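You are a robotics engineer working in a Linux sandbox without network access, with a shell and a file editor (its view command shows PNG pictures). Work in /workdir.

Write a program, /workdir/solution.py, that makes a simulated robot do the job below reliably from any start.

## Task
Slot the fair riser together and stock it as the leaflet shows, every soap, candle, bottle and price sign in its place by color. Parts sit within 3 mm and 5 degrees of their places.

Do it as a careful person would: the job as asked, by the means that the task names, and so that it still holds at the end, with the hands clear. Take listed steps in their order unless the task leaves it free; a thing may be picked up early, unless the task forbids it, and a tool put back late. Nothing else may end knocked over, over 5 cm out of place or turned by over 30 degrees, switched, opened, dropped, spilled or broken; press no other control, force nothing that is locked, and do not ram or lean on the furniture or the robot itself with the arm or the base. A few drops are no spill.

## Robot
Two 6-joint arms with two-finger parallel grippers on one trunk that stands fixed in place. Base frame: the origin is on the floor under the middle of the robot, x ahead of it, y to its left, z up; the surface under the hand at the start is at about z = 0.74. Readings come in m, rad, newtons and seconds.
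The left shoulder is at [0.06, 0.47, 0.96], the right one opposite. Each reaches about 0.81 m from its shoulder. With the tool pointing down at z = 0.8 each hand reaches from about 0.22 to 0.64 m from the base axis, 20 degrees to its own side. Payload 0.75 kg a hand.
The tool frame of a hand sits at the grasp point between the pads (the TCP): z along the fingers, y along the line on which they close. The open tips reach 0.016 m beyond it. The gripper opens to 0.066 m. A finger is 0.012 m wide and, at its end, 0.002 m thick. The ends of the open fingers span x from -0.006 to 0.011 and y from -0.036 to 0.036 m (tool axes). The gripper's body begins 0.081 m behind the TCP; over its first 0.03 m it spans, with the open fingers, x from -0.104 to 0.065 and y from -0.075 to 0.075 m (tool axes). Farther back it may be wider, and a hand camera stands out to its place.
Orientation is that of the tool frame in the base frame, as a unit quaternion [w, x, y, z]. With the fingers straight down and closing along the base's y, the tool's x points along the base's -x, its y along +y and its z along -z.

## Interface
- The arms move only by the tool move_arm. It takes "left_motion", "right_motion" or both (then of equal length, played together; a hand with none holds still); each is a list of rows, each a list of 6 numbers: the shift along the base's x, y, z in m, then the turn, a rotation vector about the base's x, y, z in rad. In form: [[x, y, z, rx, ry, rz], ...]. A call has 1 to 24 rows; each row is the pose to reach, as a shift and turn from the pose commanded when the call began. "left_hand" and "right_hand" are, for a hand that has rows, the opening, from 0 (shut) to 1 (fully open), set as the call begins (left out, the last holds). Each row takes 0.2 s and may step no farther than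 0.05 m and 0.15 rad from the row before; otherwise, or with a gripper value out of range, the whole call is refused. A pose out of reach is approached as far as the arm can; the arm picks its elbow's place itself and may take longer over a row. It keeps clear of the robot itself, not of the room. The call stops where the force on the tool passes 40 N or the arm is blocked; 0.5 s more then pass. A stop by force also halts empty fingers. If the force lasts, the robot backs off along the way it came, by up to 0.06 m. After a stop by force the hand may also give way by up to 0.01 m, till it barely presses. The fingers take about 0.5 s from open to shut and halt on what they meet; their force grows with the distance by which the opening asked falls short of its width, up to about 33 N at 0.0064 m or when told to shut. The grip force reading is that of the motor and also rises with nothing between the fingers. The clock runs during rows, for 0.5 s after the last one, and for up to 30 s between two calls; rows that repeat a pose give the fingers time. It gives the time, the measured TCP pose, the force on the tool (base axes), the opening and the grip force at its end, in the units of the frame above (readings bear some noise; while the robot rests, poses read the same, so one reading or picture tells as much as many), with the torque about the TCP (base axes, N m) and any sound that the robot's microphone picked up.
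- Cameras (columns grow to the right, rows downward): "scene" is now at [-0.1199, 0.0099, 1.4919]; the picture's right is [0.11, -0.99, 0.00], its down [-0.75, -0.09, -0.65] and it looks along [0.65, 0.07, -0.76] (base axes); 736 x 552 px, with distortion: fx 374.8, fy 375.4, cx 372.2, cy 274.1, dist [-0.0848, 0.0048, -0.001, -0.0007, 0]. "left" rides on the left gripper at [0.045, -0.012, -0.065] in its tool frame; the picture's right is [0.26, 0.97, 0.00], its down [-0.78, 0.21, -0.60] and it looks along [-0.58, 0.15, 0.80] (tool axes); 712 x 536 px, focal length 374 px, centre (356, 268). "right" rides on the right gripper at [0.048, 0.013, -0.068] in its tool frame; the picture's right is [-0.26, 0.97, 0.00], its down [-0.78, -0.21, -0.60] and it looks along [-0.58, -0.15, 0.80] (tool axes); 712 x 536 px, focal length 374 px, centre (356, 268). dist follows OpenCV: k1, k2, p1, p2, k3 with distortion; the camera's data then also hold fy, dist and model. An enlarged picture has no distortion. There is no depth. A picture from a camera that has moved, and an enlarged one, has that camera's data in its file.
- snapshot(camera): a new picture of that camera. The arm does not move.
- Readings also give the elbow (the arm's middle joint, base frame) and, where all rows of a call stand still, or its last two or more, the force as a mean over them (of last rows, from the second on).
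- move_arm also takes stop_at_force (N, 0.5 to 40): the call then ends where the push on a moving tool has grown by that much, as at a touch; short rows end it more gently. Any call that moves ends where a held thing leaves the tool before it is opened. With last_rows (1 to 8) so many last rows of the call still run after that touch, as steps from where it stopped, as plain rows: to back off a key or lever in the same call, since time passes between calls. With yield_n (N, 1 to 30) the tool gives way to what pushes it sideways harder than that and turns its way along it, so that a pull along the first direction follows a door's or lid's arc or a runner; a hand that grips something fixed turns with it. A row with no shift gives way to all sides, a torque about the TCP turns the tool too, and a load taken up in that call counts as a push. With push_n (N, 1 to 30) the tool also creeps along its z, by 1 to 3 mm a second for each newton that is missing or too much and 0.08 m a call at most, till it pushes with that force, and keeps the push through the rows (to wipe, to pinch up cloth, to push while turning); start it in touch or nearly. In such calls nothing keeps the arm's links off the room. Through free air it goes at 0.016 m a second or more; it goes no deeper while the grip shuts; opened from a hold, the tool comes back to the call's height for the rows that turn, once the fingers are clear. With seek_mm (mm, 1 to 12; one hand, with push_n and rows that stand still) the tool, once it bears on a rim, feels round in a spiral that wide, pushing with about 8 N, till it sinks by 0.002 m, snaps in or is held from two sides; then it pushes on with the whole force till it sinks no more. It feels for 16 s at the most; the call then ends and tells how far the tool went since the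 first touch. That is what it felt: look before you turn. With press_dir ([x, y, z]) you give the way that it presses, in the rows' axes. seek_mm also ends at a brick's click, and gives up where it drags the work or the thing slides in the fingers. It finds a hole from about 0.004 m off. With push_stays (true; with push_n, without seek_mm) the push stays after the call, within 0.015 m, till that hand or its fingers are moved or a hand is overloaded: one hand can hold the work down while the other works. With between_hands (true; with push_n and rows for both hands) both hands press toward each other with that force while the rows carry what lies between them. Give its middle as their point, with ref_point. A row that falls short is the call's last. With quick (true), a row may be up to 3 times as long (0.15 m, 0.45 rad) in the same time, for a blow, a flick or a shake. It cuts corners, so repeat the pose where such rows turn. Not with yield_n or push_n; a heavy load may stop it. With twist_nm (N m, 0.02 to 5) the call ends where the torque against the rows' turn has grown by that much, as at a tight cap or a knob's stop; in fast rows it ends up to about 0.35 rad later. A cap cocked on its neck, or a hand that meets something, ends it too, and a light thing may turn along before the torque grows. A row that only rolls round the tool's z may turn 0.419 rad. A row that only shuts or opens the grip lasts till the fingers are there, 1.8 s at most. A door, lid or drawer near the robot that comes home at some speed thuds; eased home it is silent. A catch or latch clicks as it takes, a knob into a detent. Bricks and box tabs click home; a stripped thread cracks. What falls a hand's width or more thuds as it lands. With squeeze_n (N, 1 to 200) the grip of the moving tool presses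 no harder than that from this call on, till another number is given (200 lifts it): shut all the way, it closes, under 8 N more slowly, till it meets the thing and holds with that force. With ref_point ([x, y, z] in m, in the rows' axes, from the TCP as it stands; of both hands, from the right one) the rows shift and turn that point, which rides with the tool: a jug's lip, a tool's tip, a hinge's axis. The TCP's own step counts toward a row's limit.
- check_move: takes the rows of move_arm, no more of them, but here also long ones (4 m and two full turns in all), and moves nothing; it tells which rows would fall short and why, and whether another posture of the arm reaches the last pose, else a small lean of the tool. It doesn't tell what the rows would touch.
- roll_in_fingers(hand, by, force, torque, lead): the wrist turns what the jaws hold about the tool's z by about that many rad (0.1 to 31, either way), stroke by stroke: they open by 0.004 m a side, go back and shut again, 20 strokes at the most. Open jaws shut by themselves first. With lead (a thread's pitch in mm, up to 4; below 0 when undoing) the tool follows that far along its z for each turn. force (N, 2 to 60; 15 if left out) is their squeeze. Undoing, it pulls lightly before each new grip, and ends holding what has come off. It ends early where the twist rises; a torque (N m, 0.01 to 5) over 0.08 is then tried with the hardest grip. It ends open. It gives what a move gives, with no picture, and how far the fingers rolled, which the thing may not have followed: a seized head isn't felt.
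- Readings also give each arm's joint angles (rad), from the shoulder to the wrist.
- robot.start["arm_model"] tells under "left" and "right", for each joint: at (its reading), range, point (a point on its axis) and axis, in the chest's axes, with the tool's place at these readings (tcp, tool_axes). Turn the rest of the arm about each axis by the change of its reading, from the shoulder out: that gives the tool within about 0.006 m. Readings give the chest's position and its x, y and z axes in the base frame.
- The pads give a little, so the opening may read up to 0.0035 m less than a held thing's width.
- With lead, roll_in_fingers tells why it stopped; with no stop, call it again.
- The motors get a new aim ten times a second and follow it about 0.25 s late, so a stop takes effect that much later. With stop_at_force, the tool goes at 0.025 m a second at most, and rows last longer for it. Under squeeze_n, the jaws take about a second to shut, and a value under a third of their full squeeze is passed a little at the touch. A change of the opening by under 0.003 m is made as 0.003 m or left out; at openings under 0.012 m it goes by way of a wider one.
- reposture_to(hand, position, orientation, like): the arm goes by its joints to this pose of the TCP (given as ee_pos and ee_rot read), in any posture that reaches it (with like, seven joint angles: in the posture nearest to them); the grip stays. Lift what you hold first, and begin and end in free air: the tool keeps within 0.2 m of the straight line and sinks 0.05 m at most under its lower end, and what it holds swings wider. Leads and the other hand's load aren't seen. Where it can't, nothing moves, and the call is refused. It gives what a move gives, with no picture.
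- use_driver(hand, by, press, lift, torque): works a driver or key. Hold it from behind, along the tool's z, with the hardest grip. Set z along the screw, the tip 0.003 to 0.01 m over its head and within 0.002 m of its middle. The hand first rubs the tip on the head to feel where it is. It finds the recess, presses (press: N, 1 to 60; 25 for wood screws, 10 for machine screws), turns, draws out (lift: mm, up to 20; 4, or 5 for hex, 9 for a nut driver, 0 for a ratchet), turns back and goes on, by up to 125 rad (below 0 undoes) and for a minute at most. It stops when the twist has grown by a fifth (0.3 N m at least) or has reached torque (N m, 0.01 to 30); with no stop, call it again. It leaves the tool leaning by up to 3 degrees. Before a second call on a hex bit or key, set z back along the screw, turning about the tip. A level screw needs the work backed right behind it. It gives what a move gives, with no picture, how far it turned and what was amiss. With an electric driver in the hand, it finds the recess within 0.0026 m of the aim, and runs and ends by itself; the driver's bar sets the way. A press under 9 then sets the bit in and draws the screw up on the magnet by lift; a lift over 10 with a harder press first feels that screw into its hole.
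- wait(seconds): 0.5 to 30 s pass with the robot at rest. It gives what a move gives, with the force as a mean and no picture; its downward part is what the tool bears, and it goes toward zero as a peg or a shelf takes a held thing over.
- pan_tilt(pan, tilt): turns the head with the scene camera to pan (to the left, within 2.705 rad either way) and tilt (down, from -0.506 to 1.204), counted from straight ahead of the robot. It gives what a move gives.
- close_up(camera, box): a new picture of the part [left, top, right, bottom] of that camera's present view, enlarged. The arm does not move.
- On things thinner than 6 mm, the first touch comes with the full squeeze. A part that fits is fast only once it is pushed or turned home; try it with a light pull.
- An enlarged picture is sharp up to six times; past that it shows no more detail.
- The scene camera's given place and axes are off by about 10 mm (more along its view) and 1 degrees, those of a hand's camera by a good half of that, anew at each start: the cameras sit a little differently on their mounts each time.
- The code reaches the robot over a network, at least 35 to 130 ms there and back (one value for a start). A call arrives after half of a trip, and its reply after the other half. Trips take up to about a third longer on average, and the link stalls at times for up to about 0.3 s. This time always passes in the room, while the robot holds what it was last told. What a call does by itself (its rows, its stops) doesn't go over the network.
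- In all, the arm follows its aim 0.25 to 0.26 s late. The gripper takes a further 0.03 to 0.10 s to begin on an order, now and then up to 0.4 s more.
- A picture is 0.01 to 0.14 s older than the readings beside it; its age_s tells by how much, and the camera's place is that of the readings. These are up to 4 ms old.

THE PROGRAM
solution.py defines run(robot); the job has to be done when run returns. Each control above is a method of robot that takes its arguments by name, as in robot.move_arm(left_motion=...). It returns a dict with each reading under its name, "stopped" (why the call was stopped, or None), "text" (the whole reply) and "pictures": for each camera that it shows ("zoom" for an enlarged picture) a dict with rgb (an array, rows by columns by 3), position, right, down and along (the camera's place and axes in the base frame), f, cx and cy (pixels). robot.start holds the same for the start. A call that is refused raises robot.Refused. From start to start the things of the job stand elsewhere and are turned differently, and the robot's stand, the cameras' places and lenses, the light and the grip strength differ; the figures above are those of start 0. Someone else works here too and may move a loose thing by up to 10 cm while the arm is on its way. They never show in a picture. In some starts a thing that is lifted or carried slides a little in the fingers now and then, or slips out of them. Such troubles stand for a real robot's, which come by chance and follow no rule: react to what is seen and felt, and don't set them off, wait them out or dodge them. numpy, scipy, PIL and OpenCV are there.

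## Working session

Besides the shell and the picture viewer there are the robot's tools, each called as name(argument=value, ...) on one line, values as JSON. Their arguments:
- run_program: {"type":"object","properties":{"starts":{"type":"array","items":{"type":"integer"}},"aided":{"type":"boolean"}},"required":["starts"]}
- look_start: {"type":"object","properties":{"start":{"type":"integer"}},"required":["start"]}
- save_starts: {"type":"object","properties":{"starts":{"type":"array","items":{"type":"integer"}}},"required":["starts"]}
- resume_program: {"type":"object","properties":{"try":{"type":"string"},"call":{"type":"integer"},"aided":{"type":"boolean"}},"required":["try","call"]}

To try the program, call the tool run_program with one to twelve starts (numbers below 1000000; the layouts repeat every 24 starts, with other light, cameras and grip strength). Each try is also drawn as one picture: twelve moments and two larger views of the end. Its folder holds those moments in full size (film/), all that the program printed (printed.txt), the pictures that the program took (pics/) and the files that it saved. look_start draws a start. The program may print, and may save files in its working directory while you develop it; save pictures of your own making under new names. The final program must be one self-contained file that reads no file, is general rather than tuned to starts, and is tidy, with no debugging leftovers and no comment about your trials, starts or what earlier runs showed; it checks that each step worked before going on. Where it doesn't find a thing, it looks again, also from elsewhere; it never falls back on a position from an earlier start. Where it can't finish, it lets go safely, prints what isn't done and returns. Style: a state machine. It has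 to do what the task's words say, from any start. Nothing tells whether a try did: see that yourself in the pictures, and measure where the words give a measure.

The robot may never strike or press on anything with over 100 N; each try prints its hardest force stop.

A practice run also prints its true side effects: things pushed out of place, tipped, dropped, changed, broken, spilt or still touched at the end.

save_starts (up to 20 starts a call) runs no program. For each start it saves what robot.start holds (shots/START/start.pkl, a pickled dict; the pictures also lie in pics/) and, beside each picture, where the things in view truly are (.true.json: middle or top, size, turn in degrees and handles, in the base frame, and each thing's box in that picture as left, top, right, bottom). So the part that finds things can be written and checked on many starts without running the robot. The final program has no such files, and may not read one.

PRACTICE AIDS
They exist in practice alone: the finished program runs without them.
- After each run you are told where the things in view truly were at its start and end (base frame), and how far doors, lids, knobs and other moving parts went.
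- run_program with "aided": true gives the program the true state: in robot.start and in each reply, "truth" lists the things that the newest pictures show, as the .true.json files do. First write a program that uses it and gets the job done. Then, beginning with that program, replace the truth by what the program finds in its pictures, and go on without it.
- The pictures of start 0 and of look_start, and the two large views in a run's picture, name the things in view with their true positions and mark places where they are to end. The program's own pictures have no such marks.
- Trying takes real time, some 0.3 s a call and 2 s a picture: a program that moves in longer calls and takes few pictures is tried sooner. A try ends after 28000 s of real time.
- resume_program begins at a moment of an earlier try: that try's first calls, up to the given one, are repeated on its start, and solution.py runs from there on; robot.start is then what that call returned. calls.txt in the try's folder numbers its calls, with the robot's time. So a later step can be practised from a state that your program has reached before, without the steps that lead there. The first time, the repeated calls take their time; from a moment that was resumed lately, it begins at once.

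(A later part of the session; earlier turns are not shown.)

```bash
cd /workdir/dev; cat src/d_parts.py src/e_vision.py
```

```text
# ---------------------------------------------------------------- the kit and the workplace

TRAY_TOP = 0.749
POCKETS_X, POCKET_FLOOR, SIGN_X, SIGN_FLOOR = (-95, -31.8, 31.4), 7, 96, 3
STEPS = {"soap": (-63, 42), "candle": (1, 78), "bottle": (65, 114)}
COLOURS = {"soap": ("pink", "green", "purple"), "candle": ("yellow", "red", "teal"),
           "bottle": ("blue", "white", "orange")}
SIGN_COLOURS = {"bottle": "blue", "candle": "yellow", "soap": "pink"}
RACK_SLOTS = [place(x, y) for x, y in ((-35, -190), (-35, -224), (-32, -260), (-32, -297))]
HOLDER_SLOTS = [place(x, -355, 2, -90) for x in (-187, -151, -115)]
HALF_TURNS = np.array([np.eye(4), place(yaw=180)])


def bench_shape():
    """The tray with its rack and sign holder, on the mat and the table."""
    shape = Shape()
    shape.block(-205, 134.5, -439.5, 439.5, -9, 0)
    shape.solid(-235, 570, -599, 602, -38, -9)
    shape.block(-201, -101.5, -383, -327, 0, 9.5)
    for x in (-85, 15):
        shape.block(x - 8, x + 8, -314, -175, 0, 20)
        shape.patch("walnut", (x - 6, x + 6, -220, -195, 20, 20), UP)
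    shape.patch("walnut", (-195, -105, -382, -377, 10, 10), UP)
    shape.patch("mat", (150, 235, -120, 100, -9, -9), UP)
    shape.patch("mat", (-200, 130, 445, 465, -9, -9), UP)
    return shape


def room_shape():
    """The outlines of the table and the mat, and what stands round them: leaflet, cloth, door and walls."""
    shape = Shape()
    shape.rim(-235, 570, -598.5, 602.5, -9, hollow=False)
    shape.rim(-214.8, 244.3, -129.6, 470, -8.5, hollow=False)
    shape.solids.append(Solid([(x, y, z) for x, z in ((170, -9), (370, -9), (255, 300), (285, 300))
                               for y in (142, 580)]))
    shape.solid(190, 450, -600, -390, -9, 15)
    shape.solid(-215, 700, -730, -668, -300, 1200)
    shape.solid(-160, 15, -670, -608, 240, 290)
    shape.solid(-900, 700, 645, 750, -300, 1200)
    shape.solid(-900, 700, 585, 650, 380, 800)
    shape.solid(570, 700, -730, 750, -300, 1200)
    return shape


def base_shape():
    shape = Shape()
    shape.block(-127.5, 127.5, -155, 155, 0, 14)
    shape.coat("cherry")
    for y in (-136, 136):
        shape.rim(-73.1, 68.1, y - 4.6, y + 4.6, 14)
        shape.patch("walnut", (-65, 60, y - 2, y + 2, 14, 14), UP)
    shape.lettering = (corners(-96, -78, -30, 30, 14, 14) * MM, UP)
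    shape.bears_things = True
    return shape


def side_shape():
    top = [-125, 36, -114.6, 23, -107.4, 36]
    for x, z in STEPS.values():
        top += [x - 32, z, x - 12, z + 12, x + 12, z]
    shape = Shape()
    shape.plate(8, top + [97.3, 225, 107.4, 203, 114.6, 225, 125], [-125, 11, -72.5, 0, 67.5, 11, 125])
    shape.coat("sage")
    shape.pinch([(1, 0, 70), (20, 0, 62), (-20, 0, 62), (45, 0, 100), (45, 0, 80), (65, 0, 105), (85, 0, 100),
                 (111, 0, 100), (111, 0, 70), (111, 0, 40), (111, 0, 140), (-45, 0, 30), (30, 0, 25)], LEFT, 8)
    shape.pinch([(111, 0, 128), (111, 0, 150)], AHEAD, 27.7, 1.5)
    shape.pinch([(-40, 0, 21), (-62, 0, 27)], UP, 54, 2)
    return shape


def shelf_shape(goods):
    shape = Shape()
    shape.block(-155, 155, -29, 29, 0, 12)
    for x in (-136, 136):
        shape.rim(x - 4.6, x + 4.6, -12.6, 12.6, 12)
    shape.rim(SIGN_X - 22, SIGN_X + 22, -3.1, 3.1, 12)
    for x, colour in zip(POCKETS_X, COLOURS[goods]):
        if goods == "soap":
            shape.rim(x - 24.1, x + 24.1, -11.1, 11.1, 12)
        else:
            shape.ring(x, 0, 12, 23.35 if goods == "candle" else 19.35, (90, 180))
        shape.ring(x, 0, POCKET_FLOOR + 0.25, 8.5, (90, 90), lift=6)
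        shape.patch(colour, (x - 5, x + 5, -5, 5, POCKET_FLOOR, POCKET_FLOOR), UP)
    shape.pinch([(x, 0, z) for x in (0, -15, 15, -30, 30, -45, 45, -65, 65) for z in (10, 2)], LEFT, 58)
    shape.pinch([(x, 0, 10) for x in (-85, 85, -105, 105, -125, 125)], LEFT, 58)
    shape.stands_alone = shape.bears_things = True
    return shape


def board_shape(paint, height, notch):
    """The rail or the header: a long board with two notches below."""
    shape = Shape()
    shape.plate(6, [-155, height, 155], [-155, 0, -140.6, notch, -131.4, 0, 131.4, notch, 140.6, 0, 155])
    shape.coat(paint)
    along = (0, -20, 20, -40, 40, -70, 70)
    shape.pinch([(x, 0, z) for x in along for z in (height + 1, height - 7, 9)], LEFT, 6)
    shape.pinch([(x, 0, height / 2) for x in along], UP, height, 1)
    return shape


def rail_shape():
    shape = board_shape("coral", 26, 12.5)
    shape.symmetries = HALF_TURNS
    return shape


def header_shape():
    shape = board_shape("slate", 56, 20)
    shape.lettering = (corners(-75, 75, 3, 3, 20, 42) * MM, LEFT)
    return shape


def sign_shape(colour):
    shape = Shape()
    shape.plate(5, [-21, 40, 21], [-21, 0, 21], 0.7)
    shape.coat(colour)
    shape.pinch([(x, 0, z) for x in (0, -13, 13) for z in (32, 20, 8)], LEFT, 5)
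    shape.pinch([(0, 0, 31), (0, 0, 22)], AHEAD, 42, 0.7)
    shape.pinch([(0, 0, 20)], UP, 40, 0.7)
    shape.lettering = (corners(-12, 12, -2.5, -2.5, 16, 30) * MM, -LEFT)
    return shape


def soap_shape(colour):
    shape = Shape()
    shape.block(-23, 23, -10, 10, 0, 42, chamfer=1)
    shape.coat(colour, lambda x, y, z: abs(z - 21) > 7)
    upside_down = pose([0, 0, 0.042], about(0, np.pi))
    shape.symmetries = np.concatenate([HALF_TURNS, HALF_TURNS @ upside_down])
    shape.pinch([(0, 0, 21), (0, 0, 30), (-9, 0, 30), (9, 0, 30)], LEFT, 20)
    shape.pinch([(0, 0, 21), (0, 0, 30)], AHEAD, 46, 0.2)
    shape.pinch([(0, 0, 21)], UP, 42, 0.2)
    shape.stands_alone = True
    return shape


def candle_shape(colour):
    shape = Shape()
    shape.lathe([(0, 0, False), (21.2, 0, False), (22, 0.8, False), (22.1, 23.5, True), (22.1, 33.4, True),
                 (21.5, 34, False), (16, 34, True), (0, 34, False)])
    shape.drum((22.5, 0), (22.5, 34))
    shape.coat(colour, lambda x, y, z: (z < 21) | (np.hypot(x, y) < 13))
    shape.coat("tin", lambda x, y, z: (z > 33.9) & (np.hypot(x, y) > 16.5))
    shape.pinch([(0, 0, 17), (0, 0, 24)], LEFT, 44.4)
    shape.pinch([(0, 0, 17), (0, 10, 17)], UP, 34, 0.5)
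    shape.stands_alone = True
    return shape


def bottle_shape(colour):
    shape = Shape()
    shape.lathe([(0, 0, False), (16.5, 0, False), (18, 1.5, False), (18, 41.5, False), (16, 45.5, False),
                 (13, 48.5, False), (11.9, 52, True), (12.5, 61.6, True), (0, 61.6, False)])
    shape.drum((18.4, 0), (18.4, 42), (13, 49))
    shape.drum((12.3, 49), (12.7, 61.6))
    shape.coat(colour, lambda x, y, z: z < 47)
    shape.pinch([(0, 0, 33), (0, 0, 24), (0, 0, 11)], LEFT, 36)
    shape.stands_alone = True
    return shape


def hand_shape(side):
    """The gripper's body, its two cameras and the wrist, in the tool frame."""
    shape = Shape()
    shape.solid(-22, 22, -75, 75, -104, -81)
    shape.solid(-31, 31, -40, 40, -104, -81)
    shape.solid(-42, 14, -19, 19, -140, -104)
    shape.solid(-75, -40, -19, 19, -141, -120)
    shape.solid(-116, -68, -24, 24, -143, -102)
    shape.solid(31, 67, -17 + 12 * MIRROR[side], 17 + 12 * MIRROR[side], -102, -75)
    shape.drum((35, -200), (35, -140))
    return shape


def finger_shape(sign):
    """The finger on the tool's +y or -y side when shut, with the edges that the hand's camera sees."""
    shape = Shape()
    shape.solids.append(Solid([(x, sign * y, z) for z, x0, x1, y0, y1 in FINGER_SECTIONS
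                               for x in (x0, x1) for y in (y0, y1)]))
    tip, heel, back = (7.97, 0.47, 16), (-1.92, 0.26, 15.65), (8.04, 2.27, 16)
    for a, b in ((back, (14.4, 15.29, -15)), (heel, (-16.14, 4.14, -25)), (tip, heel), (tip, (13.9, 3.82, -15))):
        shape.line(np.multiply(a, (1, sign, 1)), np.multiply(b, (1, sign, 1)), AHEAD, -UP)
    return shape


def bare_shape(*bounds):
    shape = Shape()
    for each in bounds:
        shape.solid(*each)
    return shape


def hand_spheres(side):
    """Spheres that fill the hand: x, y, z, radius, and the share of the opening by which each moves along y."""
    rows = [(x, y, -92.5, 15, 0) for x in (-10, 10) for y in np.linspace(-62, 62, 7)]
    rows += [(x, y, -92.5, 15, 0) for x in (-19, 19) for y in (-27, 0, 27)]
    rows += [(x, y, -122, 24, 0) for x in (-98, -86) for y in (-7, 7)]
    rows += [(x, y + 12 * MIRROR[side], -88, 16, 0) for x in (43, 54) for y in (-4, 4)]
    rows += [(-14, 0, -122, 27, 0), (-55, 0, -130, 20, 0), (0, 0, -165, 40, 0), (0, 0, -200, 42, 0)]
    for z in (15, 10, 4, -4, -15, -27, -41, -56, -70):
        x0, x1, y0, y1 = (np.interp(z, FINGER_SECTIONS[:, 0], column) for column in FINGER_SECTIONS.T[1:])
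        r = (y1 - y0) / 2
        rows += [(x, sign * (y0 + r), z, r, sign / 2) for x in np.linspace(x0 + r, x1 - r, 3) for sign in (-1, 1)]
    return np.array(rows) * (MM, MM, MM, MM, 1)


FINGER_SECTIONS = np.array([(-81, -21, 21, 9, 28), (-50, -27, 27, 7, 28), (-35, -21, 20, 5.5, 24),
                            (-15, -13, 14.4, 3.6, 15.3), (16, -2, 8, 0.3, 2.3)])
HANDS = {side: hand_shape(side) for side in MIRROR}
HAND_SPHERES = {side: hand_spheres(side) for side in MIRROR}
FINGERS = {sign: finger_shape(sign) for sign in (-1, 1)}
FOREARM_SHAPE = bare_shape((-22, 22, -22, 22, -30, 200), (-45, 45, -45, 45, 180, 325), (-40, 40, -40, 40, -40, 70))
FOREARM_SPHERES = np.array([(60, 40), (100, 30), (135, 30), (170, 30), (220, 55), (290, 55)]) * MM
UPPER_ARM_SHAPE = bare_shape((-70, 25, -30, 30, -60, 310))
DECK_SHAPE = bare_shape((-300, 180, -610, 610, 500, 832))


# ---------------------------------------------------------------- fitting shapes to pictures

class View:
    """One picture with the pose of its camera; `screens` are the parts of the robot as they stood."""

    def __init__(self, picture, eye_pose, screens=(), arm=None):
        self.rgb = picture["rgb"]
        self.focal = float(picture["f"])
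        self.centre = np.array([picture["cx"], picture["cy"]]) - 0.5
        self.size = np.array(self.rgb.shape[1::-1])
        self.pose, self.screens, self.arm = eye_pose, list(screens), arm

    @cached_property
    def smooth(self):
        return cv2.GaussianBlur(self.rgb.astype(np.float32), (0, 0), 0.7)

    @cached_property
    def usable(self):
        """The pixels that lie well inside the picture; a stitched one has black gaps."""
        filled = cv2.dilate(self.rgb.max(2), np.ones((5, 5)))
        return cv2.erode(filled, np.ones((15, 15)), borderValue=0) > 0

    @property
    def eye(self):
        return self.pose[:3, 3]

    def project(self, points):
        seen = apply(inverse(self.pose), points)
        return seen[..., :2] / np.maximum(seen[..., 2:], 1e-4) * self.focal + self.centre, seen[..., 2]

    def rays(self, pixels):
        flat = (np.atleast_2d(pixels) - self.centre) / self.focal
        return np.c_[flat, np.ones(len(flat))] @ self.pose[:3, :3].T

    def inside(self, pixels, depth):
        columns, rows = np.clip(pixels, 0, self.size - 1).astype(int).T
        return (depth > 0.02) & self.usable[rows, columns]

    def shows(self, points, bodies):
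        return self.inside(*self.project(points)) & ~hidden(self.eye, points, bodies + self.screens)


def sample(image, pixels):
    """The image's values at an array of pixel rows."""
    return cv2.remap(image, pixels.astype(np.float32), None, cv2.INTER_LINEAR)


def hidden(eye, points, bodies):
    """Which points the bodies hide from the eye."""
    result = np.zeros(len(points), bool)
    if not len(points):
        return result
    rays = points - eye
    lengths = np.linalg.norm(rays, axis=1)
    for body in bodies:
        to_centre = body.centre - eye
        nearest = np.clip(rays @ to_centre / lengths, 0, lengths)
        passing = to_centre @ to_centre - 2 * nearest * (rays @ to_centre) / lengths + nearest ** 2
        index = np.nonzero((passing < body.shape.radius ** 2) & ~result)[0]
        if len(index):
            start, local = apply(inverse(body.pose), eye), rays[index] @ body.pose[:3, :3]
            for solid in body.shape.solids:
                result[index] |= solid.crossed(start, local)
    return result


def facing(shape, eyes, index=slice(None)):
    """Which edge samples would show from eyes in the shape's frame, if nothing hid them."""
    edges, kind = shape.edges[index], shape.edge_kind[index]
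    a, b = (eyes @ edges[:, i].T > (edges[:, i] * edges[:, 0]).sum(1) for i in (2, 3))
    return np.where(kind == OUTLINE, a ^ b, np.where(kind == SHARP, a | b, a & b))


def visible_edges(view, thing, bodies, gap):
    """Edge samples that show in the view, about `gap` pixels apart."""
    index = np.nonzero(facing(thing.shape, apply(inverse(thing.pose), view.eye)))[0]
    edges = thing.shape.edges[index]
    pixels, depth = view.project(apply(thing.pose, edges[:, 0]))
    onward = view.project(apply(thing.pose, edges[:, 0] + edges[:, 1] * Shape.EDGE_STEP * MM))[0]
    step = np.minimum(np.linalg.norm(onward - pixels, axis=1), gap) * view.inside(pixels, depth)
    index = index[np.diff(np.floor(np.cumsum(step) / gap), prepend=0) > 0]
    probes = apply(thing.pose, thing.shape.edges[index, 4])
    return index[~hidden(view.eye, probes, bodies + view.screens)]


def edge_peaks(view, pixels, tangents, normals, reach, count=5):
    """The strongest steps of colour across each edge sample: their offsets and weights."""
    steps = np.arange(-reach - 2, reach + 3, dtype=np.float32)
    across = pixels[:, None] + steps[:, None] * normals[:, None]
    profile = sum(sample(view.smooth, np.clip(across + along * tangents[:, None], 0, view.size - 1))
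                  for along in (-2, 0, 2)) / 3
    slope = np.linalg.norm(profile[:, 2:] - profile[:, :-2], axis=2) / 2
    before, at, after = slope[:, :-2], slope[:, 1:-1], slope[:, 2:]
    offset = steps[2:-2] + np.clip((before - after) / np.minimum(2 * (before - 2 * at + after), -1e-6), -.5, .5)
    weight = np.where((at >= before) & (at > after), at * at / (at * at + 25), 0)
    best = np.argsort(-weight, axis=1)[:, :count]
    return np.take_along_axis(offset, best, 1), np.take_along_axis(weight, best, 1)


class Unknown:
    """A rigid motion to be found, shared by views and things, with its expected covariance."""

    def __init__(self, members, pivot, covariance):
        self.members = list(members)
        self.pivot = np.array(pivot, float)
        self.prior = self.covariance = covariance
        self.root = np.linalg.cholesky(covariance)
        self.state = np.zeros(6)

    def move(self, step):
        change = self.root @ step
        motion = twist(change, self.pivot)
        self.pivot, self.state = self.pivot + change[:3], self.state + step
        for member in self.members:
            member.pose = motion @ member.pose

    def effect(self, points, directions):
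        """How far the points move along the directions for each unit of the state."""
        return np.c_[directions, np.cross(points - self.pivot, directions)] @ self.root


class Fit:
    """Moves the unknowns till the things' edges lie on the edges in the views."""

    def __init__(self, views, things, bodies, unknowns, seed=0):
        self.views, self.things, self.bodies, self.unknowns = views, things, bodies, unknowns
        self.random = np.random.default_rng(seed)
        self.seen = {}
        rows = self.measure(2, 8)[0]
        for i, unknown in enumerate(unknowns):
            spread = np.linalg.norm(rows[:, 6 * i:6 * i + 6], axis=1)
            reach = min(2.5 * np.percentile(spread[spread > 0], 75), 90) if spread.any() else 0
            while reach > 7:
                self.search(i, int(reach))
                self.seen = {}
                reach /= 2.5
        for reach, widths in ((8, (3, 2.5, 2, 1.5)), (5, (1.5, 1.2, 1, 1)), (4, (1, .8, .8))):
            self.descend(reach, widths)
            self.seen = {} if reach == 8 else self.seen
        for i, unknown in enumerate(unknowns):
            unknown.covariance = unknown.root @ self.covariance[6 * i:6 * i + 6, 6 * i:6 * i + 6] @ unknown.root.T

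    def measure(self, reach, gap, only=None):
        """For every edge sample: its motion in pixels per unknown, and the edges found near it."""
        rows, offsets, weights = [np.zeros((0, 6 * len(self.unknowns)))], [np.zeros((0, 5))], [np.zeros((0, 5))]
        trust, slack, self.groups = [np.zeros(0)], [np.zeros(0)], []
        for view, thing in itertools.product(self.views, self.things):
            if only and (thing in only.members) == (view in only.members):
                continue
            if (view, thing, gap) not in self.seen:
                self.seen[view, thing, gap] = visible_edges(view, thing, self.bodies, gap)
            index = self.seen[view, thing, gap]
            if not len(index):
                continue
            edges = thing.shape.edges[index]
            points = apply(thing.pose, edges[:, 0])
            pixels, depth = view.project(points)
            tangents = view.project(apply(thing.pose, edges[:, 0] + 1e-4 * edges[:, 1]))[0] - pixels
            tangents /= np.linalg.norm(tangents, axis=1)[:, None] + 1e-12
            normals = np.c_[-tangents[:, 1], tangents[:, 0]]
            gain = np.c_[normals * view.focal, -(normals * (pixels - view.centre)).sum(1)]
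            gain = gain / depth[:, None] @ view.pose[:3, :3].T
            offset, weight = edge_peaks(view, pixels, tangents, normals, reach)
            signs = [(thing in u.members) - (view in u.members) for u in self.unknowns]
            rows.append(np.hstack([sign * u.effect(points, gain) if sign else np.zeros((len(index), 6))
                                   for sign, u in zip(signs, self.unknowns)]))
            offsets.append(offset)
            weights.append(weight)
            trust.append(thing.shape.edge_trust[index])
            slack.append(0.2 * MM * view.focal / depth)
            self.groups.append((view, thing, len(index)))
        self.trust, self.slack = np.concatenate(trust), np.concatenate(slack)
        return np.vstack(rows), np.vstack(offsets), np.vstack(weights)

    def search(self, i, reach, tries=1200):
        """A random search over one unknown's linearised motion, narrowing round by round."""
        unknown = self.unknowns[i]
        rows, offsets, weights = self.measure(reach, 8, unknown)
        if not len(rows):
            return
        some = self.random.permutation(len(rows))[:300]
        rows, offsets = rows[some, 6 * i:6 * i + 6], offsets[some]
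        weights = weights[some] * self.trust[some, None] / self.trust[some].mean()
        steps, mean, spread = np.arange(-reach, reach + 1), np.zeros(6), np.eye(6)
        for width in np.geomspace(max(reach / 5, 1.5), max(reach / 20, 1.2), 6):
            gain = (weights[..., None] * np.exp(-0.5 * ((steps - offsets[..., None]) / width) ** 2)).max(1)
            gain -= gain.mean(1, keepdims=True)
            gain[:, [0, -1]] = 0
            root = np.linalg.cholesky(spread + 1e-9 * np.eye(6))
            trials = np.vstack([mean, mean + self.random.standard_normal((tries, 6)) @ root.T])
            column = np.clip(np.rint(trials @ rows.T).astype(int) + reach, 0, 2 * reach)
            score = gain[np.arange(len(rows)), column].mean(1) - 0.002 * ((trials + unknown.state) ** 2).sum(1)
            best = trials[np.argsort(-score)[:tries // 40]]
            mean, spread = best[:8].mean(0), 1.5 * np.cov(best.T)
        unknown.move(mean)

    def descend(self, reach, widths):
        """Reweighted least squares on the nearest strong edge of each sample."""
        rows, offsets, weights = self.measure(reach, 5)
        state = np.concatenate([u.state for u in self.unknowns])
        step, every = np.zeros(len(state)), np.arange(len(rows))
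        for width in widths:
            errors = offsets - (rows @ step)[:, None]
            matches = weights * np.exp(-0.5 * errors ** 2 / (width ** 2 + self.slack[:, None] ** 2))
            best = matches.argmax(1)
            self.match = matches[every, best]
            weighted = rows.T * (self.match * self.trust / (2 + 4 * self.slack ** 2))
            self.covariance = np.linalg.inv(weighted @ rows + np.eye(len(step)))
            step = step + self.covariance @ (weighted @ errors[every, best] - step - state)
        for unknown, part in zip(self.unknowns, step.reshape(-1, 6)):
            unknown.move(part)

    def score(self, thing=None, view=None):
        """The share of the visible edges that were found, and how many samples that rests on."""
        chosen = np.concatenate([np.zeros(0)] + [np.full(n, thing in (None, t) and view in (None, v))
                                                 for v, t, n in self.groups]) * self.trust
        return (chosen * self.match).sum() / max(chosen.sum(), 8), chosen.sum()

    def spread(self, a, b, point):
        """How far thing a may yet be off from thing b at a point, along x, y and z."""
        rows = np.hstack([((a in u.members) - (b in u.members)) * u.effect(np.tile(point, (3, 1)), np.eye(3))
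                          for u in self.unknowns])
        return np.sqrt(np.diag(rows @ self.covariance @ rows.T))
```

```bash
cd /workdir/dev; cat src/f_finder.py src/g_arm.py
```

```text
# ---------------------------------------------------------------- finding things

# Each paint in light and in shade, as log(red/green), log(blue/green) and log(brightness),
# counted from the colour of the tray.
PAINTS = {
    "blue": ((-0.47, 0.78, -0.15), (-0.28, 0.62, -0.95), (-0.2, 0.49, -0.65)), "pink": ((0.12, 0.45, 0.35), (0.24, 0.33, -0.55)),
    "green": ((-0.36, 0.03, 0.15), (-0.54, -0.14, -0.4), (-0.26, -0.06, -0.6)),
    "purple": ((0, 0.67, 0.25), (0.09, 0.8, -0.3), (0.05, 0.5, -0.55)),
    "red": ((0.8, 0.33, -0.45), (0.8, -0.2, -1.35)), "coral": ((0.55, 0.25, -0.1), (0.47, 0.02, -0.85)),
    "teal": ((-0.78, 0.38, -0.1), (-0.26, 0.08, -0.75)), "yellow": ((-0.04, -0.52, 0.1), (0.08, -0.75, -0.7)),
    "orange": ((0.33, -0.28, -0.05), (0.48, -0.45, -0.65), (0.26, -0.29, -0.5)),
    "white": ((-0.17, 0.34, 0.5), (-0.08, 0.15, -0.3)),
    "tin": ((-0.2, 0.37, 0.35), (-0.12, 0.3, -0.3)), "sage": ((-0.3, 0.22, 0.15), (-0.28, 0.16, -0.3), (-0.15, 0.05, -1.15)),
    "slate": ((-0.28, 0.36, -0.8), (-0.08, 0.2, -1.6)), "cherry": ((0.17, -0.14, 0), (0.21, -0.18, -0.4)),
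    "walnut": ((0.04, 0.2, -0.8), (0.18, -0.1, -1.15)), "mat": ((-0.6, 0.16, -0.35), (-0.55, 0.1, -0.6)),
}
SHADES = np.stack(np.meshgrid(np.arange(-1.2, 1.2, 0.04), np.arange(-1.2, 1.2, 0.04),
                              np.arange(-2.4, 1.2, 0.15), indexing="ij"), -1)
RESTS = np.array([np.eye(3), about(0, np.pi / 2), about(0, -np.pi / 2),
                  about(1, np.pi / 2), about(1, -np.pi / 2), about(0, np.pi)])


@cache
def paint_table(paint):
    """How much each shade is like the paint."""
    tones = [np.add(a, np.subtract(b, a) * share) for a, b in itertools.combinations(PAINTS[paint], 2)
             for share in np.linspace(0, 1, 6)]
    distance = np.min([(((SHADES - tone) / (0.09, 0.12, 0.3)) ** 2).sum(-1) for tone in tones], 0)
    return np.exp(-0.5 * distance).astype(np.float32).ravel()


class Ground:
    """The height of the surface on which a thing would rest, all over the table."""

    CELL = 2 * MM

    def __init__(self, bench, things):
        self.map = np.full((700, 900), -1, np.float32)
        tops = [apply(bench.pose, solid.corners) for solid in bench.shape.solids[:2]]
        tops += [thing.box for thing in things if thing.shape.bears_things]
        for top in sorted(tops, key=lambda points: points[:, 2].max()):
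            outline = cv2.convexHull(self.cells(top)[:, ::-1].astype(np.int32))
            cv2.fillConvexPoly(self.map, outline, float(np.sort(top[:, 2])[4:].mean()))

    def cells(self, points):
        return np.clip(np.rint((points[..., :2] + (0.1, 0.9)) / self.CELL).astype(int), 0, (699, 899))

    def height(self, points):
        cells = self.cells(points)
        return self.map[cells[..., 0], cells[..., 1]]

    def resting_doubt(self, thing):
        """A thing that lies over an edge may lean; one on even ground doesn't."""
        heights = self.height(thing.box)
        if np.ptp(heights) < 3 * MM:
            return doubt((4, 4, 1.2), (0.6, 0.6, 4))
        lean = min(12, 0.4 / thing.shape.radius + 2)
        return doubt(5, (lean, lean, 4))


class Finder:
    """Searches one view for things, by their paint and their edges."""

    BLURS = (5, 2.5, 1.2)

    def __init__(self, view, bench, room, things):
        self.view, self.bench, self.room = view, bench, room
        self.random = np.random.default_rng(int(view.rgb[::16, ::16].sum()))
        tray = apply(bench.pose, self.random.uniform((-0.2, -0.43, 0.001), (0.13, 0.43, 0.001), (1500, 3)))
        tray = tray[view.shows(tray, things)]
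        colours = (sample(view.smooth, view.project(tray)[0][None]) if len(tray) > 20 else view.smooth).reshape(-1, 3)
        bright = colours[np.argsort(colours[:, 1])[len(colours) * 55 // 100:len(colours) * 85 // 100]]
        tones = np.log(view.smooth * 1.08 / np.median(bright, 0).clip(20) + 0.02)
        features = (tones[..., 0] - tones[..., 1], tones[..., 2] - tones[..., 1], tones.mean(2))
        origin, step = SHADES[0, 0, 0], SHADES[1, 1, 1] - SHADES[0, 0, 0]
        self.shades = np.ravel_multi_index([np.rint((f - o) / s).astype(int) for f, o, s in zip(features, origin, step)],
                                           SHADES.shape[:3], mode="clip")
        dx, dy = (cv2.Sobel(view.smooth, cv2.CV_32F, *order, scale=1 / 8) for order in ((1, 0), (0, 1)))
        grain = np.dstack([(dy * dy - dx * dx).sum(2), -2 * (dx * dy).sum(2)])
        grain /= (dx * dx + dy * dy).sum(2)[..., None] + 40
        self.grain = [cv2.GaussianBlur(grain, (0, 0), blur) * np.float32(np.sqrt(blur)) for blur in self.BLURS]

    def likeness(self, paint):
        return paint_table(paint)[self.shades]

    def covered(self, bodies):
        """Where the bodies fill the view."""
        mask = np.zeros(self.shades.shape, np.uint8)
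        for body in bodies:
            for solid in body.shape.solids:
                pixels, depth = self.view.project(apply(body.pose, solid.corners))
                if depth.min() > 0.005:
                    cv2.fillConvexPoly(mask, cv2.convexHull(np.rint(pixels).astype(np.int32)), 1)
        return mask > 0

    def rate(self, shape, turns, places, level):
        """How well the shape would match at each of many poses."""
        view = self.view
        turns, places = view.pose[:3, :3].T @ turns, apply(inverse(view.pose), places)
        eyes = -np.einsum("nji,nj->ni", turns, places)
        turns, places = turns.astype(np.float32), places.astype(np.float32)[..., None]

        def pixels(seen):
            return (seen[:, :2] / seen[:, 2:].clip(0.01) * view.focal).transpose(0, 2, 1) + view.centre

        painted = 0
        for paint, skin in self.skin.items():
            shown = eyes @ skin[:, 1].T > (skin[:, 0] * skin[:, 1]).sum(1)
            values = sample(self.maps[paint][level], pixels(turns @ skin[:, 0].T + places))
            painted += (values * shown).sum(1) / shown.sum(1).clip(2) / len(self.skin)
        edges = shape.edges[self.some_edges].astype(np.float32)
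        seen, heading = turns @ edges[:, 0].T + places, turns @ edges[:, 1].T
        u, v = (heading[:, i] * seen[:, 2] - seen[:, i] * heading[:, 2] for i in (0, 1))
        grain = sample(self.grain[level], pixels(seen))
        lined = (grain[..., 0] * (u * u - v * v) + grain[..., 1] * 2 * u * v) / (u * u + v * v + 1e-9)
        shown = facing(shape, eyes, self.some_edges)
        return painted * (0.4 + (lined * shown).sum(1) / shown.sum(1).clip(8))

    def prepare(self, shape, covered):
        self.skin = {paint: self.random.permutation(skin)[:48 // len(shape.skin)].astype(np.float32)
                     for paint, skin in shape.skin.items()}
        plain = np.where(covered, 0.25, 1).astype(np.float32)
        self.maps = {paint: [cv2.GaussianBlur(self.likeness(paint) * plain, (0, 0), blur * 0.6) for blur in self.BLURS]
                     for paint in shape.skin}
        bends = np.linalg.norm(np.cross(shape.edges[:, 2], shape.edges[:, 3]), axis=1)
        share = np.where(shape.edge_kind == OUTLINE, 0.3 * bends, 1) * np.sqrt(shape.edge_trust)
        self.some_edges = self.random.choice(len(share), 90, False, share / share.sum())

    def scatter(self, shape, ground, covered, count):
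        """Poses that put a painted spot of the shape on a pixel of that colour."""
        pixels, spots = [], []
        for paint, skin in self.skin.items():
            weight = (self.maps[paint][-1] * ~covered)[::2, ::2].astype(float) ** 2
            weight = (weight / (0.03 + cv2.blur(weight, (41, 41))).clip(0.03)).ravel() + 1e-12
            chosen = self.random.choice(len(weight), count // len(self.skin), p=weight / weight.sum())
            pixels.append(2 * np.array(np.unravel_index(chosen, covered[::2, ::2].shape)[::-1]).T)
            spots.append(self.random.choice(skin[:, 0], len(chosen)))
        rays, count = self.view.rays(np.vstack(pixels)), sum(map(len, spots))
        rests = RESTS[self.random.choice(6, count, p=(0.6, 0.12, 0.12, 0.05, 0.05, 0.06))]
        turns = about(2, self.random.uniform(0, 2 * np.pi, count)) @ rests
        arms = np.einsum("nij,nj->ni", turns, np.vstack(spots) - shape.centre)
        levels = np.where(self.random.random(count) < 0.75, TRAY_TOP - 0.004,
                          self.random.choice(np.unique(ground.map)[1:], count))
        rise = levels + arms[:, 2] - (turns[:, 2] @ (shape.box - shape.centre).T).min(1) - self.view.eye[2]
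        return turns, self.view.eye + rays * (rise / np.minimum(rays[:, 2], -0.05))[:, None] - arms

    def breed(self, shape, ground, turns, centres):
        """Keeps the best poses and tries others near them, ever nearer; returns the best apart."""
        for level, step in ((0, 1), (0, 0.6), (1, 0.35), (1, 0.2), (2, 0.1), (2, 0)):
            centres[:, 2] = ground(centres) - (turns[:, 2] @ (shape.box - shape.centre).T).min(1)
            order = np.argsort(-self.rate(shape, turns, centres - turns @ shape.centre, level))[:600]
            leaders, chosen = [], []
            while len(order) and len(leaders) < 6:
                alike = ((np.linalg.norm(centres[order] - centres[order[0]], axis=1) < 0.025)
                         & (abs(turns[order, 2] @ turns[order[0], 2]) > 0.7))
                leaders.append(order[0])
                chosen += list(order[alike][:24 // (1 + len(leaders) // 2)])
                order = order[~alike]
            if step:
                children = np.repeat(chosen, 14)
                noise = self.random.standard_normal((len(children), 3)) * step * (np.arange(len(children)) % 14 > 0)[:, None]
                turns = about(2, noise[:, 2] * 0.012 / shape.radius) @ turns[children]
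                centres = centres[children] + noise * (7 * MM + 0.05 * shape.radius)
        return [pose(centres[i] - turns[i] @ shape.centre, turns[i]) for i in leaders]

    def paint_match(self, thing, bodies):
        """The mean likeness of the thing's skin where it shows, less if little of it shows."""
        means, shares = [], []
        for paint, skin in thing.shape.skin.items():
            points, normals = apply(thing.pose, skin[:, 0]), skin[:, 1] @ thing.pose[:3, :3].T
            area = ((self.view.eye - points) * normals).sum(1).clip(0)
            shown = (area > 0) & self.view.shows(points + MM * normals, bodies)
            shares.append(area[shown].sum() / max(area.sum(), 1e-6))
            if shown.any():
                columns, rows = np.rint(self.view.project(points[shown])[0]).astype(int).T
                means.append(np.average(paint_table(paint)[self.shades[rows, columns]], 0, area[shown]))
        return np.prod(means) ** (1 / len(means)) * np.sqrt(np.mean(shares)) if means else 0

    def best_of(self, thing, guesses, others):
        """The guess that fits best, as a mark and a body with its doubt."""
        ground, best = Ground(self.bench, others), (0, None)
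        for guess in guesses:
            trial = Body(thing.name, thing.shape, guess)
            if self.paint_match(trial, others) < max(0.1, best[0]):
                continue
            unknown = Unknown([trial], trial.centre, ground.resting_doubt(trial))
            edges, support = Fit([self.view], [trial], others + [trial, self.bench], [unknown]).score()
            trial.doubt = unknown.covariance
            sunk = clearance(apply(trial.pose, trial.shape.probes)[None], 0, others + [self.room])[0] < -3.5 * MM
            mark = edges * self.paint_match(trial, others) * min(1, support / 20) * (0.5 if sunk else 1)
            best = max(best, (mark, trial), key=lambda result: result[0])
        return best

    def search(self, thing, others):
        """Looks for the thing all over the view."""
        ground = Ground(self.bench, others)
        upright = [other for other in others if not other.shape.bears_things]
        covered = self.covered(upright + self.view.screens + [self.room])
        self.prepare(thing.shape, covered)
        guesses = self.scatter(thing.shape, ground, covered, int(5000 + 50000 * thing.shape.radius))
        return self.best_of(thing, self.breed(thing.shape, ground.height, *guesses), others)


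# ---------------------------------------------------------------- the robot

FULL_OPENING = 66 * MM
ROW_LIMITS = np.array([0.045, 0.135])


class Setback(Exception):
    """A step has not worked."""


def camera_pose(picture):
    axes = np.array([picture["right"], picture["down"], picture["along"]]).T
    return pose(picture["position"], nearest_rotation(axes))


def hand_bodies(side, tool, opening):
    return [Body("hand", HANDS[side], tool)] + [
        Body("finger", shape, tool @ pose(LEFT * sign * opening / 2)) for sign, shape in FINGERS.items()]


def hand_points(side, tools, openings):
    """The centres of the hand's spheres for many tool poses, and their radii."""
    spheres = HAND_SPHERES[side]
    local = spheres[:, :3] + np.multiply.outer(openings, np.outer(spheres[:, 4], LEFT))
    return local @ tools[:, :3, :3].swapaxes(1, 2) + tools[:, None, :3, 3], spheres[:, 3]


class Arm:
    """One arm: where its tool truly is, what it holds, and how to move it in spite of its soft joints."""

    def __init__(self, rig, side, start):
        self.rig, self.side = rig, side
        self.flaws = np.zeros(15)
        self.flaw_doubt = np.diag(np.repeat([0.03, 0.015, 0.001, 0.01], [6, 3, 3, 3]) ** 2)
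        self.aim, self.lean, self.bias = None, np.zeros(6), np.zeros(6)
        self.load = self.grip = None
        self.read(start)
        self.mount = self.measure_mount(start["pictures"][side])

    def measure_mount(self, picture):
        """Where the camera sits on the hand, from how it sees the fingers."""
        view = View(picture, inverse(self.pose) @ camera_pose(picture))
        Fit([view], hand_bodies(self.side, np.eye(4), self.opening)[1:], [], [Unknown([view], view.eye, doubt(6, 0.6))])
        return view.pose

    def read(self, reply):
        rotation = Rotation.from_quat(np.roll(reply[self.side + "_ee_rot"], -1)).as_matrix()
        self.q = solve_joints(self.side, pose(reply[self.side + "_ee_pos"], rotation))
        self.opening = reply[self.side + "_gripper_width"]
        self.pose = self.tool_at(self.q)
        if self.load:
            self.load.move_to(self.pose @ self.grip)

    def tool_at(self, q, flaws=None):
        """The true tool pose; the flaws are offsets of the joints, of the shoulder and of the tool."""
        flaws = self.flaws if flaws is None else flaws
        return pose(flaws[6:9]) @ forward(self.side, q + flaws[:6]) @ pose(flaws[9:12], turn(flaws[12:]))

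    def joints_for(self, tool):
        bare = pose(-self.flaws[6:9]) @ tool @ inverse(pose(self.flaws[9:12], turn(self.flaws[12:])))
        return solve_joints(self.side, bare) - self.flaws[:6]

    def sensitivity(self):
        tool = self.tool_at(self.q)
        return np.array([difference(tool, self.tool_at(self.q, self.flaws + step)) for step in 1e-5 * np.eye(15)]).T / 1e-5

    def unknown(self, views):
        """The doubt about the tool's pose, shared by its camera's views and its load."""
        effect = self.sensitivity()
        members = [self] + [view for view in views if view.arm is self] + ([self.load] if self.load else [])
        return Unknown(members, self.pose[:3, 3], effect @ self.flaw_doubt @ effect.T + doubt(0.02, 0.005))

    def learn(self, unknown):
        """Updates the flaws from a fit that has moved the tool's pose."""
        gain = self.flaw_doubt @ self.sensitivity().T @ np.linalg.inv(unknown.prior)
        for _ in range(3):
            self.flaws = self.flaws + gain @ difference(self.tool_at(self.q), self.pose)
        self.flaw_doubt = self.flaw_doubt - gain @ (unknown.prior - unknown.covariance) @ gain.T
        self.pose = self.tool_at(self.q)
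        self.hold(self.load)

    def hold(self, thing):
        self.load, self.grip = thing, inverse(self.pose) @ thing.pose if thing else None

    def bodies(self, q=None):
        q = self.q if q is None else q
        _, places, axes = chain(self.side, q + self.flaws[:6])
        shoulder, elbow, wrist = places[1:4] + self.flaws[6:9]
        return hand_bodies(self.side, self.tool_at(q), self.opening) + [
            Body("forearm", FOREARM_SHAPE, frame(wrist, elbow - wrist, axes[4])),
            Body("upper arm", UPPER_ARM_SHAPE, frame(shoulder, elbow - shoulder, axes[1]))]

    def gaps(self, q, openings, bodies, load=None, enough=0.03):
        """How clear of the bodies, and of itself, the arm is in each of many postures."""
        tools = self.tool_at(q)
        points, radii = hand_points(self.side, tools, openings)
        places = chain(self.side, q + self.flaws[:6])[1] + self.flaws[6:9]
        forearm = places[:, 3:4] + (places[:, 2:3] - places[:, 3:4]) * FOREARM_SPHERES[:, :1] / FOREARM
        points, radii = np.hstack([points, forearm]), np.r_[radii, FOREARM_SPHERES[:, 1]]
        own = [Body("hand", HANDS[self.side], np.eye(4))]
        if load:
            own.append(Body("load", load.shape, self.grip))
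            probes = apply(self.grip, load.shape.probes) @ tools[:, :3, :3].swapaxes(1, 2) + tools[:, None, :3, 3]
            points, radii = np.hstack([points, probes]), np.r_[radii, np.full(probes.shape[1], 2 * MM)]
        folded = (forearm[:, 1:] - tools[:, None, :3, 3]) @ tools[:, :3, :3]
        return np.minimum(clearance(points, radii, bodies, enough),
                          clearance(folded, FOREARM_SPHERES[1:, 1] - 15 * MM, own, enough))

    def jump(self, q):
        """Goes to a posture through free air, after which the motors' aim is known."""
        tool = forward(self.side, q)
        self.rig.call("reposture_to", hand=self.side, position=tool[:3, 3].tolist(), like=np.insert(q, 2, 0).tolist(),
                      orientation=np.roll(Rotation.from_matrix(tool[:3, :3]).as_quat(), 1).tolist())
        sag, play = joint_drag(self.side, self.q)
        self.aim, self.lean = q, np.clip((q - self.q + sag - self.bias) / play, -1, 1)

    def rows_needed(self, a, b, pace):
        step = np.linalg.norm(difference(forward(self.side, a), forward(self.side, b)).reshape(2, 3), axis=1)
        return int(max(*(step / ROW_LIMITS), abs(b - a).max() / 0.15) / pace) + 1

    def send(self, aims, **options):
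        """Sends the motors' aims as rows; a stop is a setback."""
        rows, last = [], self.aim
        for aim in aims:
            count = self.rows_needed(last, aim, 1)
            rows, last = rows + list(np.linspace(last, aim, count + 1)[1:]), aim
        for batch in np.array_split(rows, (len(rows) - 1) // 24 + 1):
            origin = forward(self.side, self.aim)
            options[self.side + "_motion"] = [difference(origin, tool).tolist() for tool in forward(self.side, batch)]
            reply = self.rig.call("move_arm", **options)
            self.aim = batch[-1]
            if reply["stopped"]:
                self.aim, self.lean = self.q, np.zeros(6)
                raise Setback(f"the {self.side} arm stopped: {reply['stopped']}")

    def follow(self, path, pace=0.8, rest=1, free=True):
        """Moves through postures, aiming beyond them by the joints' sag and friction."""
        aims, q = [], self.q
        travel = np.minimum(abs(np.diff([q, *path], axis=0)).sum(0), 0.6)
        self.flaw_doubt[range(6), range(6)] += (0.003 * travel) ** 2 + 0.0002 ** 2
        for goal in path:
            for step in np.linspace(q, goal, self.rows_needed(q, goal, pace) + 1)[1:]:
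                sag, play = joint_drag(self.side, step)
                self.lean, q = np.clip(self.lean + (step - q) / 0.001, -1, 1), step
                aims.append(q - sag + play * self.lean + self.bias)
        self.send(aims + aims[-1:] * rest)
        if free:
            self.bias = np.clip(self.bias + 0.8 * (abs(self.lean) == 1) * (q - self.q), -0.03, 0.03)

    def glide(self, *tools, pace=0.4, rest=2, free=True):
        """Moves the tool along straight lines."""
        path, start = [], self.pose
        for tool in tools:
            count = int(np.linalg.norm(tool[:3, 3] - start[:3, 3]) / (pace * ROW_LIMITS[0] * 0.95)) + 1
            path, start = path + [self.joints_for(between(start, tool, (i + 1) / count)) for i in range(count)], tool
        if not np.isfinite(strain(np.array(path))).all():
            raise Setback(f"the {self.side} arm can't reach")
        self.follow(path, pace, rest, free)

    def set_opening(self, opening):
        share = float(np.clip(opening / FULL_OPENING, 0, 1))
        self.send([self.aim] * 3, **{self.side + "_hand": share})


class Rig:
    """The robot: two arms and the cameras."""

    def __init__(self, robot):
        self.robot = robot
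        self.lenses = robot.start["pictures"]
        self.head = camera_pose(self.lenses["scene"])
        self.deck = Body("deck", DECK_SHAPE, np.eye(4))
        self.arms = [Arm(self, side, robot.start) for side in MIRROR]

    def call(self, name, **arguments):
        try:
            reply = getattr(self.robot, name)(**arguments)
        except self.robot.Refused as refusal:
            raise Setback(f"{name} was refused: {refusal}") from refusal
        if "left_ee_pos" in reply:
            for arm in self.arms:
                arm.read(reply)
        return reply

    def other(self, arm):
        return self.arms[arm is self.arms[0]]

    def bodies(self):
        return [self.deck] + [body for arm in self.arms for body in arm.bodies()]

    def turn_head(self, pan, tilt):
        self.call("pan_tilt", pan=pan, tilt=tilt)
        self.head = camera_pose(self.call("snapshot", camera="scene")["pictures"]["scene"])

    def view(self, points=None, arm=None):
        """A picture from the head or from an arm's camera, enlarged as far as it still holds the points."""
        name, eye = (arm.side, arm.pose @ arm.mount) if arm else ("scene", self.head)
        lens = self.lenses[name]
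        size = np.array(lens["rgb"].shape[1::-1])
        pixels = np.array([(0, 0), size])
        if points is not None:
            seen = apply(inverse(eye), points)
            flat = seen[:, :2] / seen[:, 2:].clip(0.02)
            flat *= 1 + lens.get("dist", [0])[0] * (flat ** 2).sum(1, keepdims=True).clip(0, 1.5)
            pixels = (flat * lens["f"] + (lens["cx"], lens["cy"])).clip(0, size)
        half = size / 2 * max(*(np.ptp(pixels, axis=0) / size), 1 / 6)
        middle = ((pixels.min(0) + pixels.max(0)) / 2).clip(half, size - half)
        picture = self.call("close_up", camera=name, box=np.r_[middle - half, middle + half].tolist())["pictures"]["zoom"]
        if not arm:
            return View(picture, self.head, self.bodies())
        screens = arm.bodies()[1:3] + self.other(arm).bodies() + [self.deck]
        return View(picture, arm.pose @ arm.mount, screens, arm)
```

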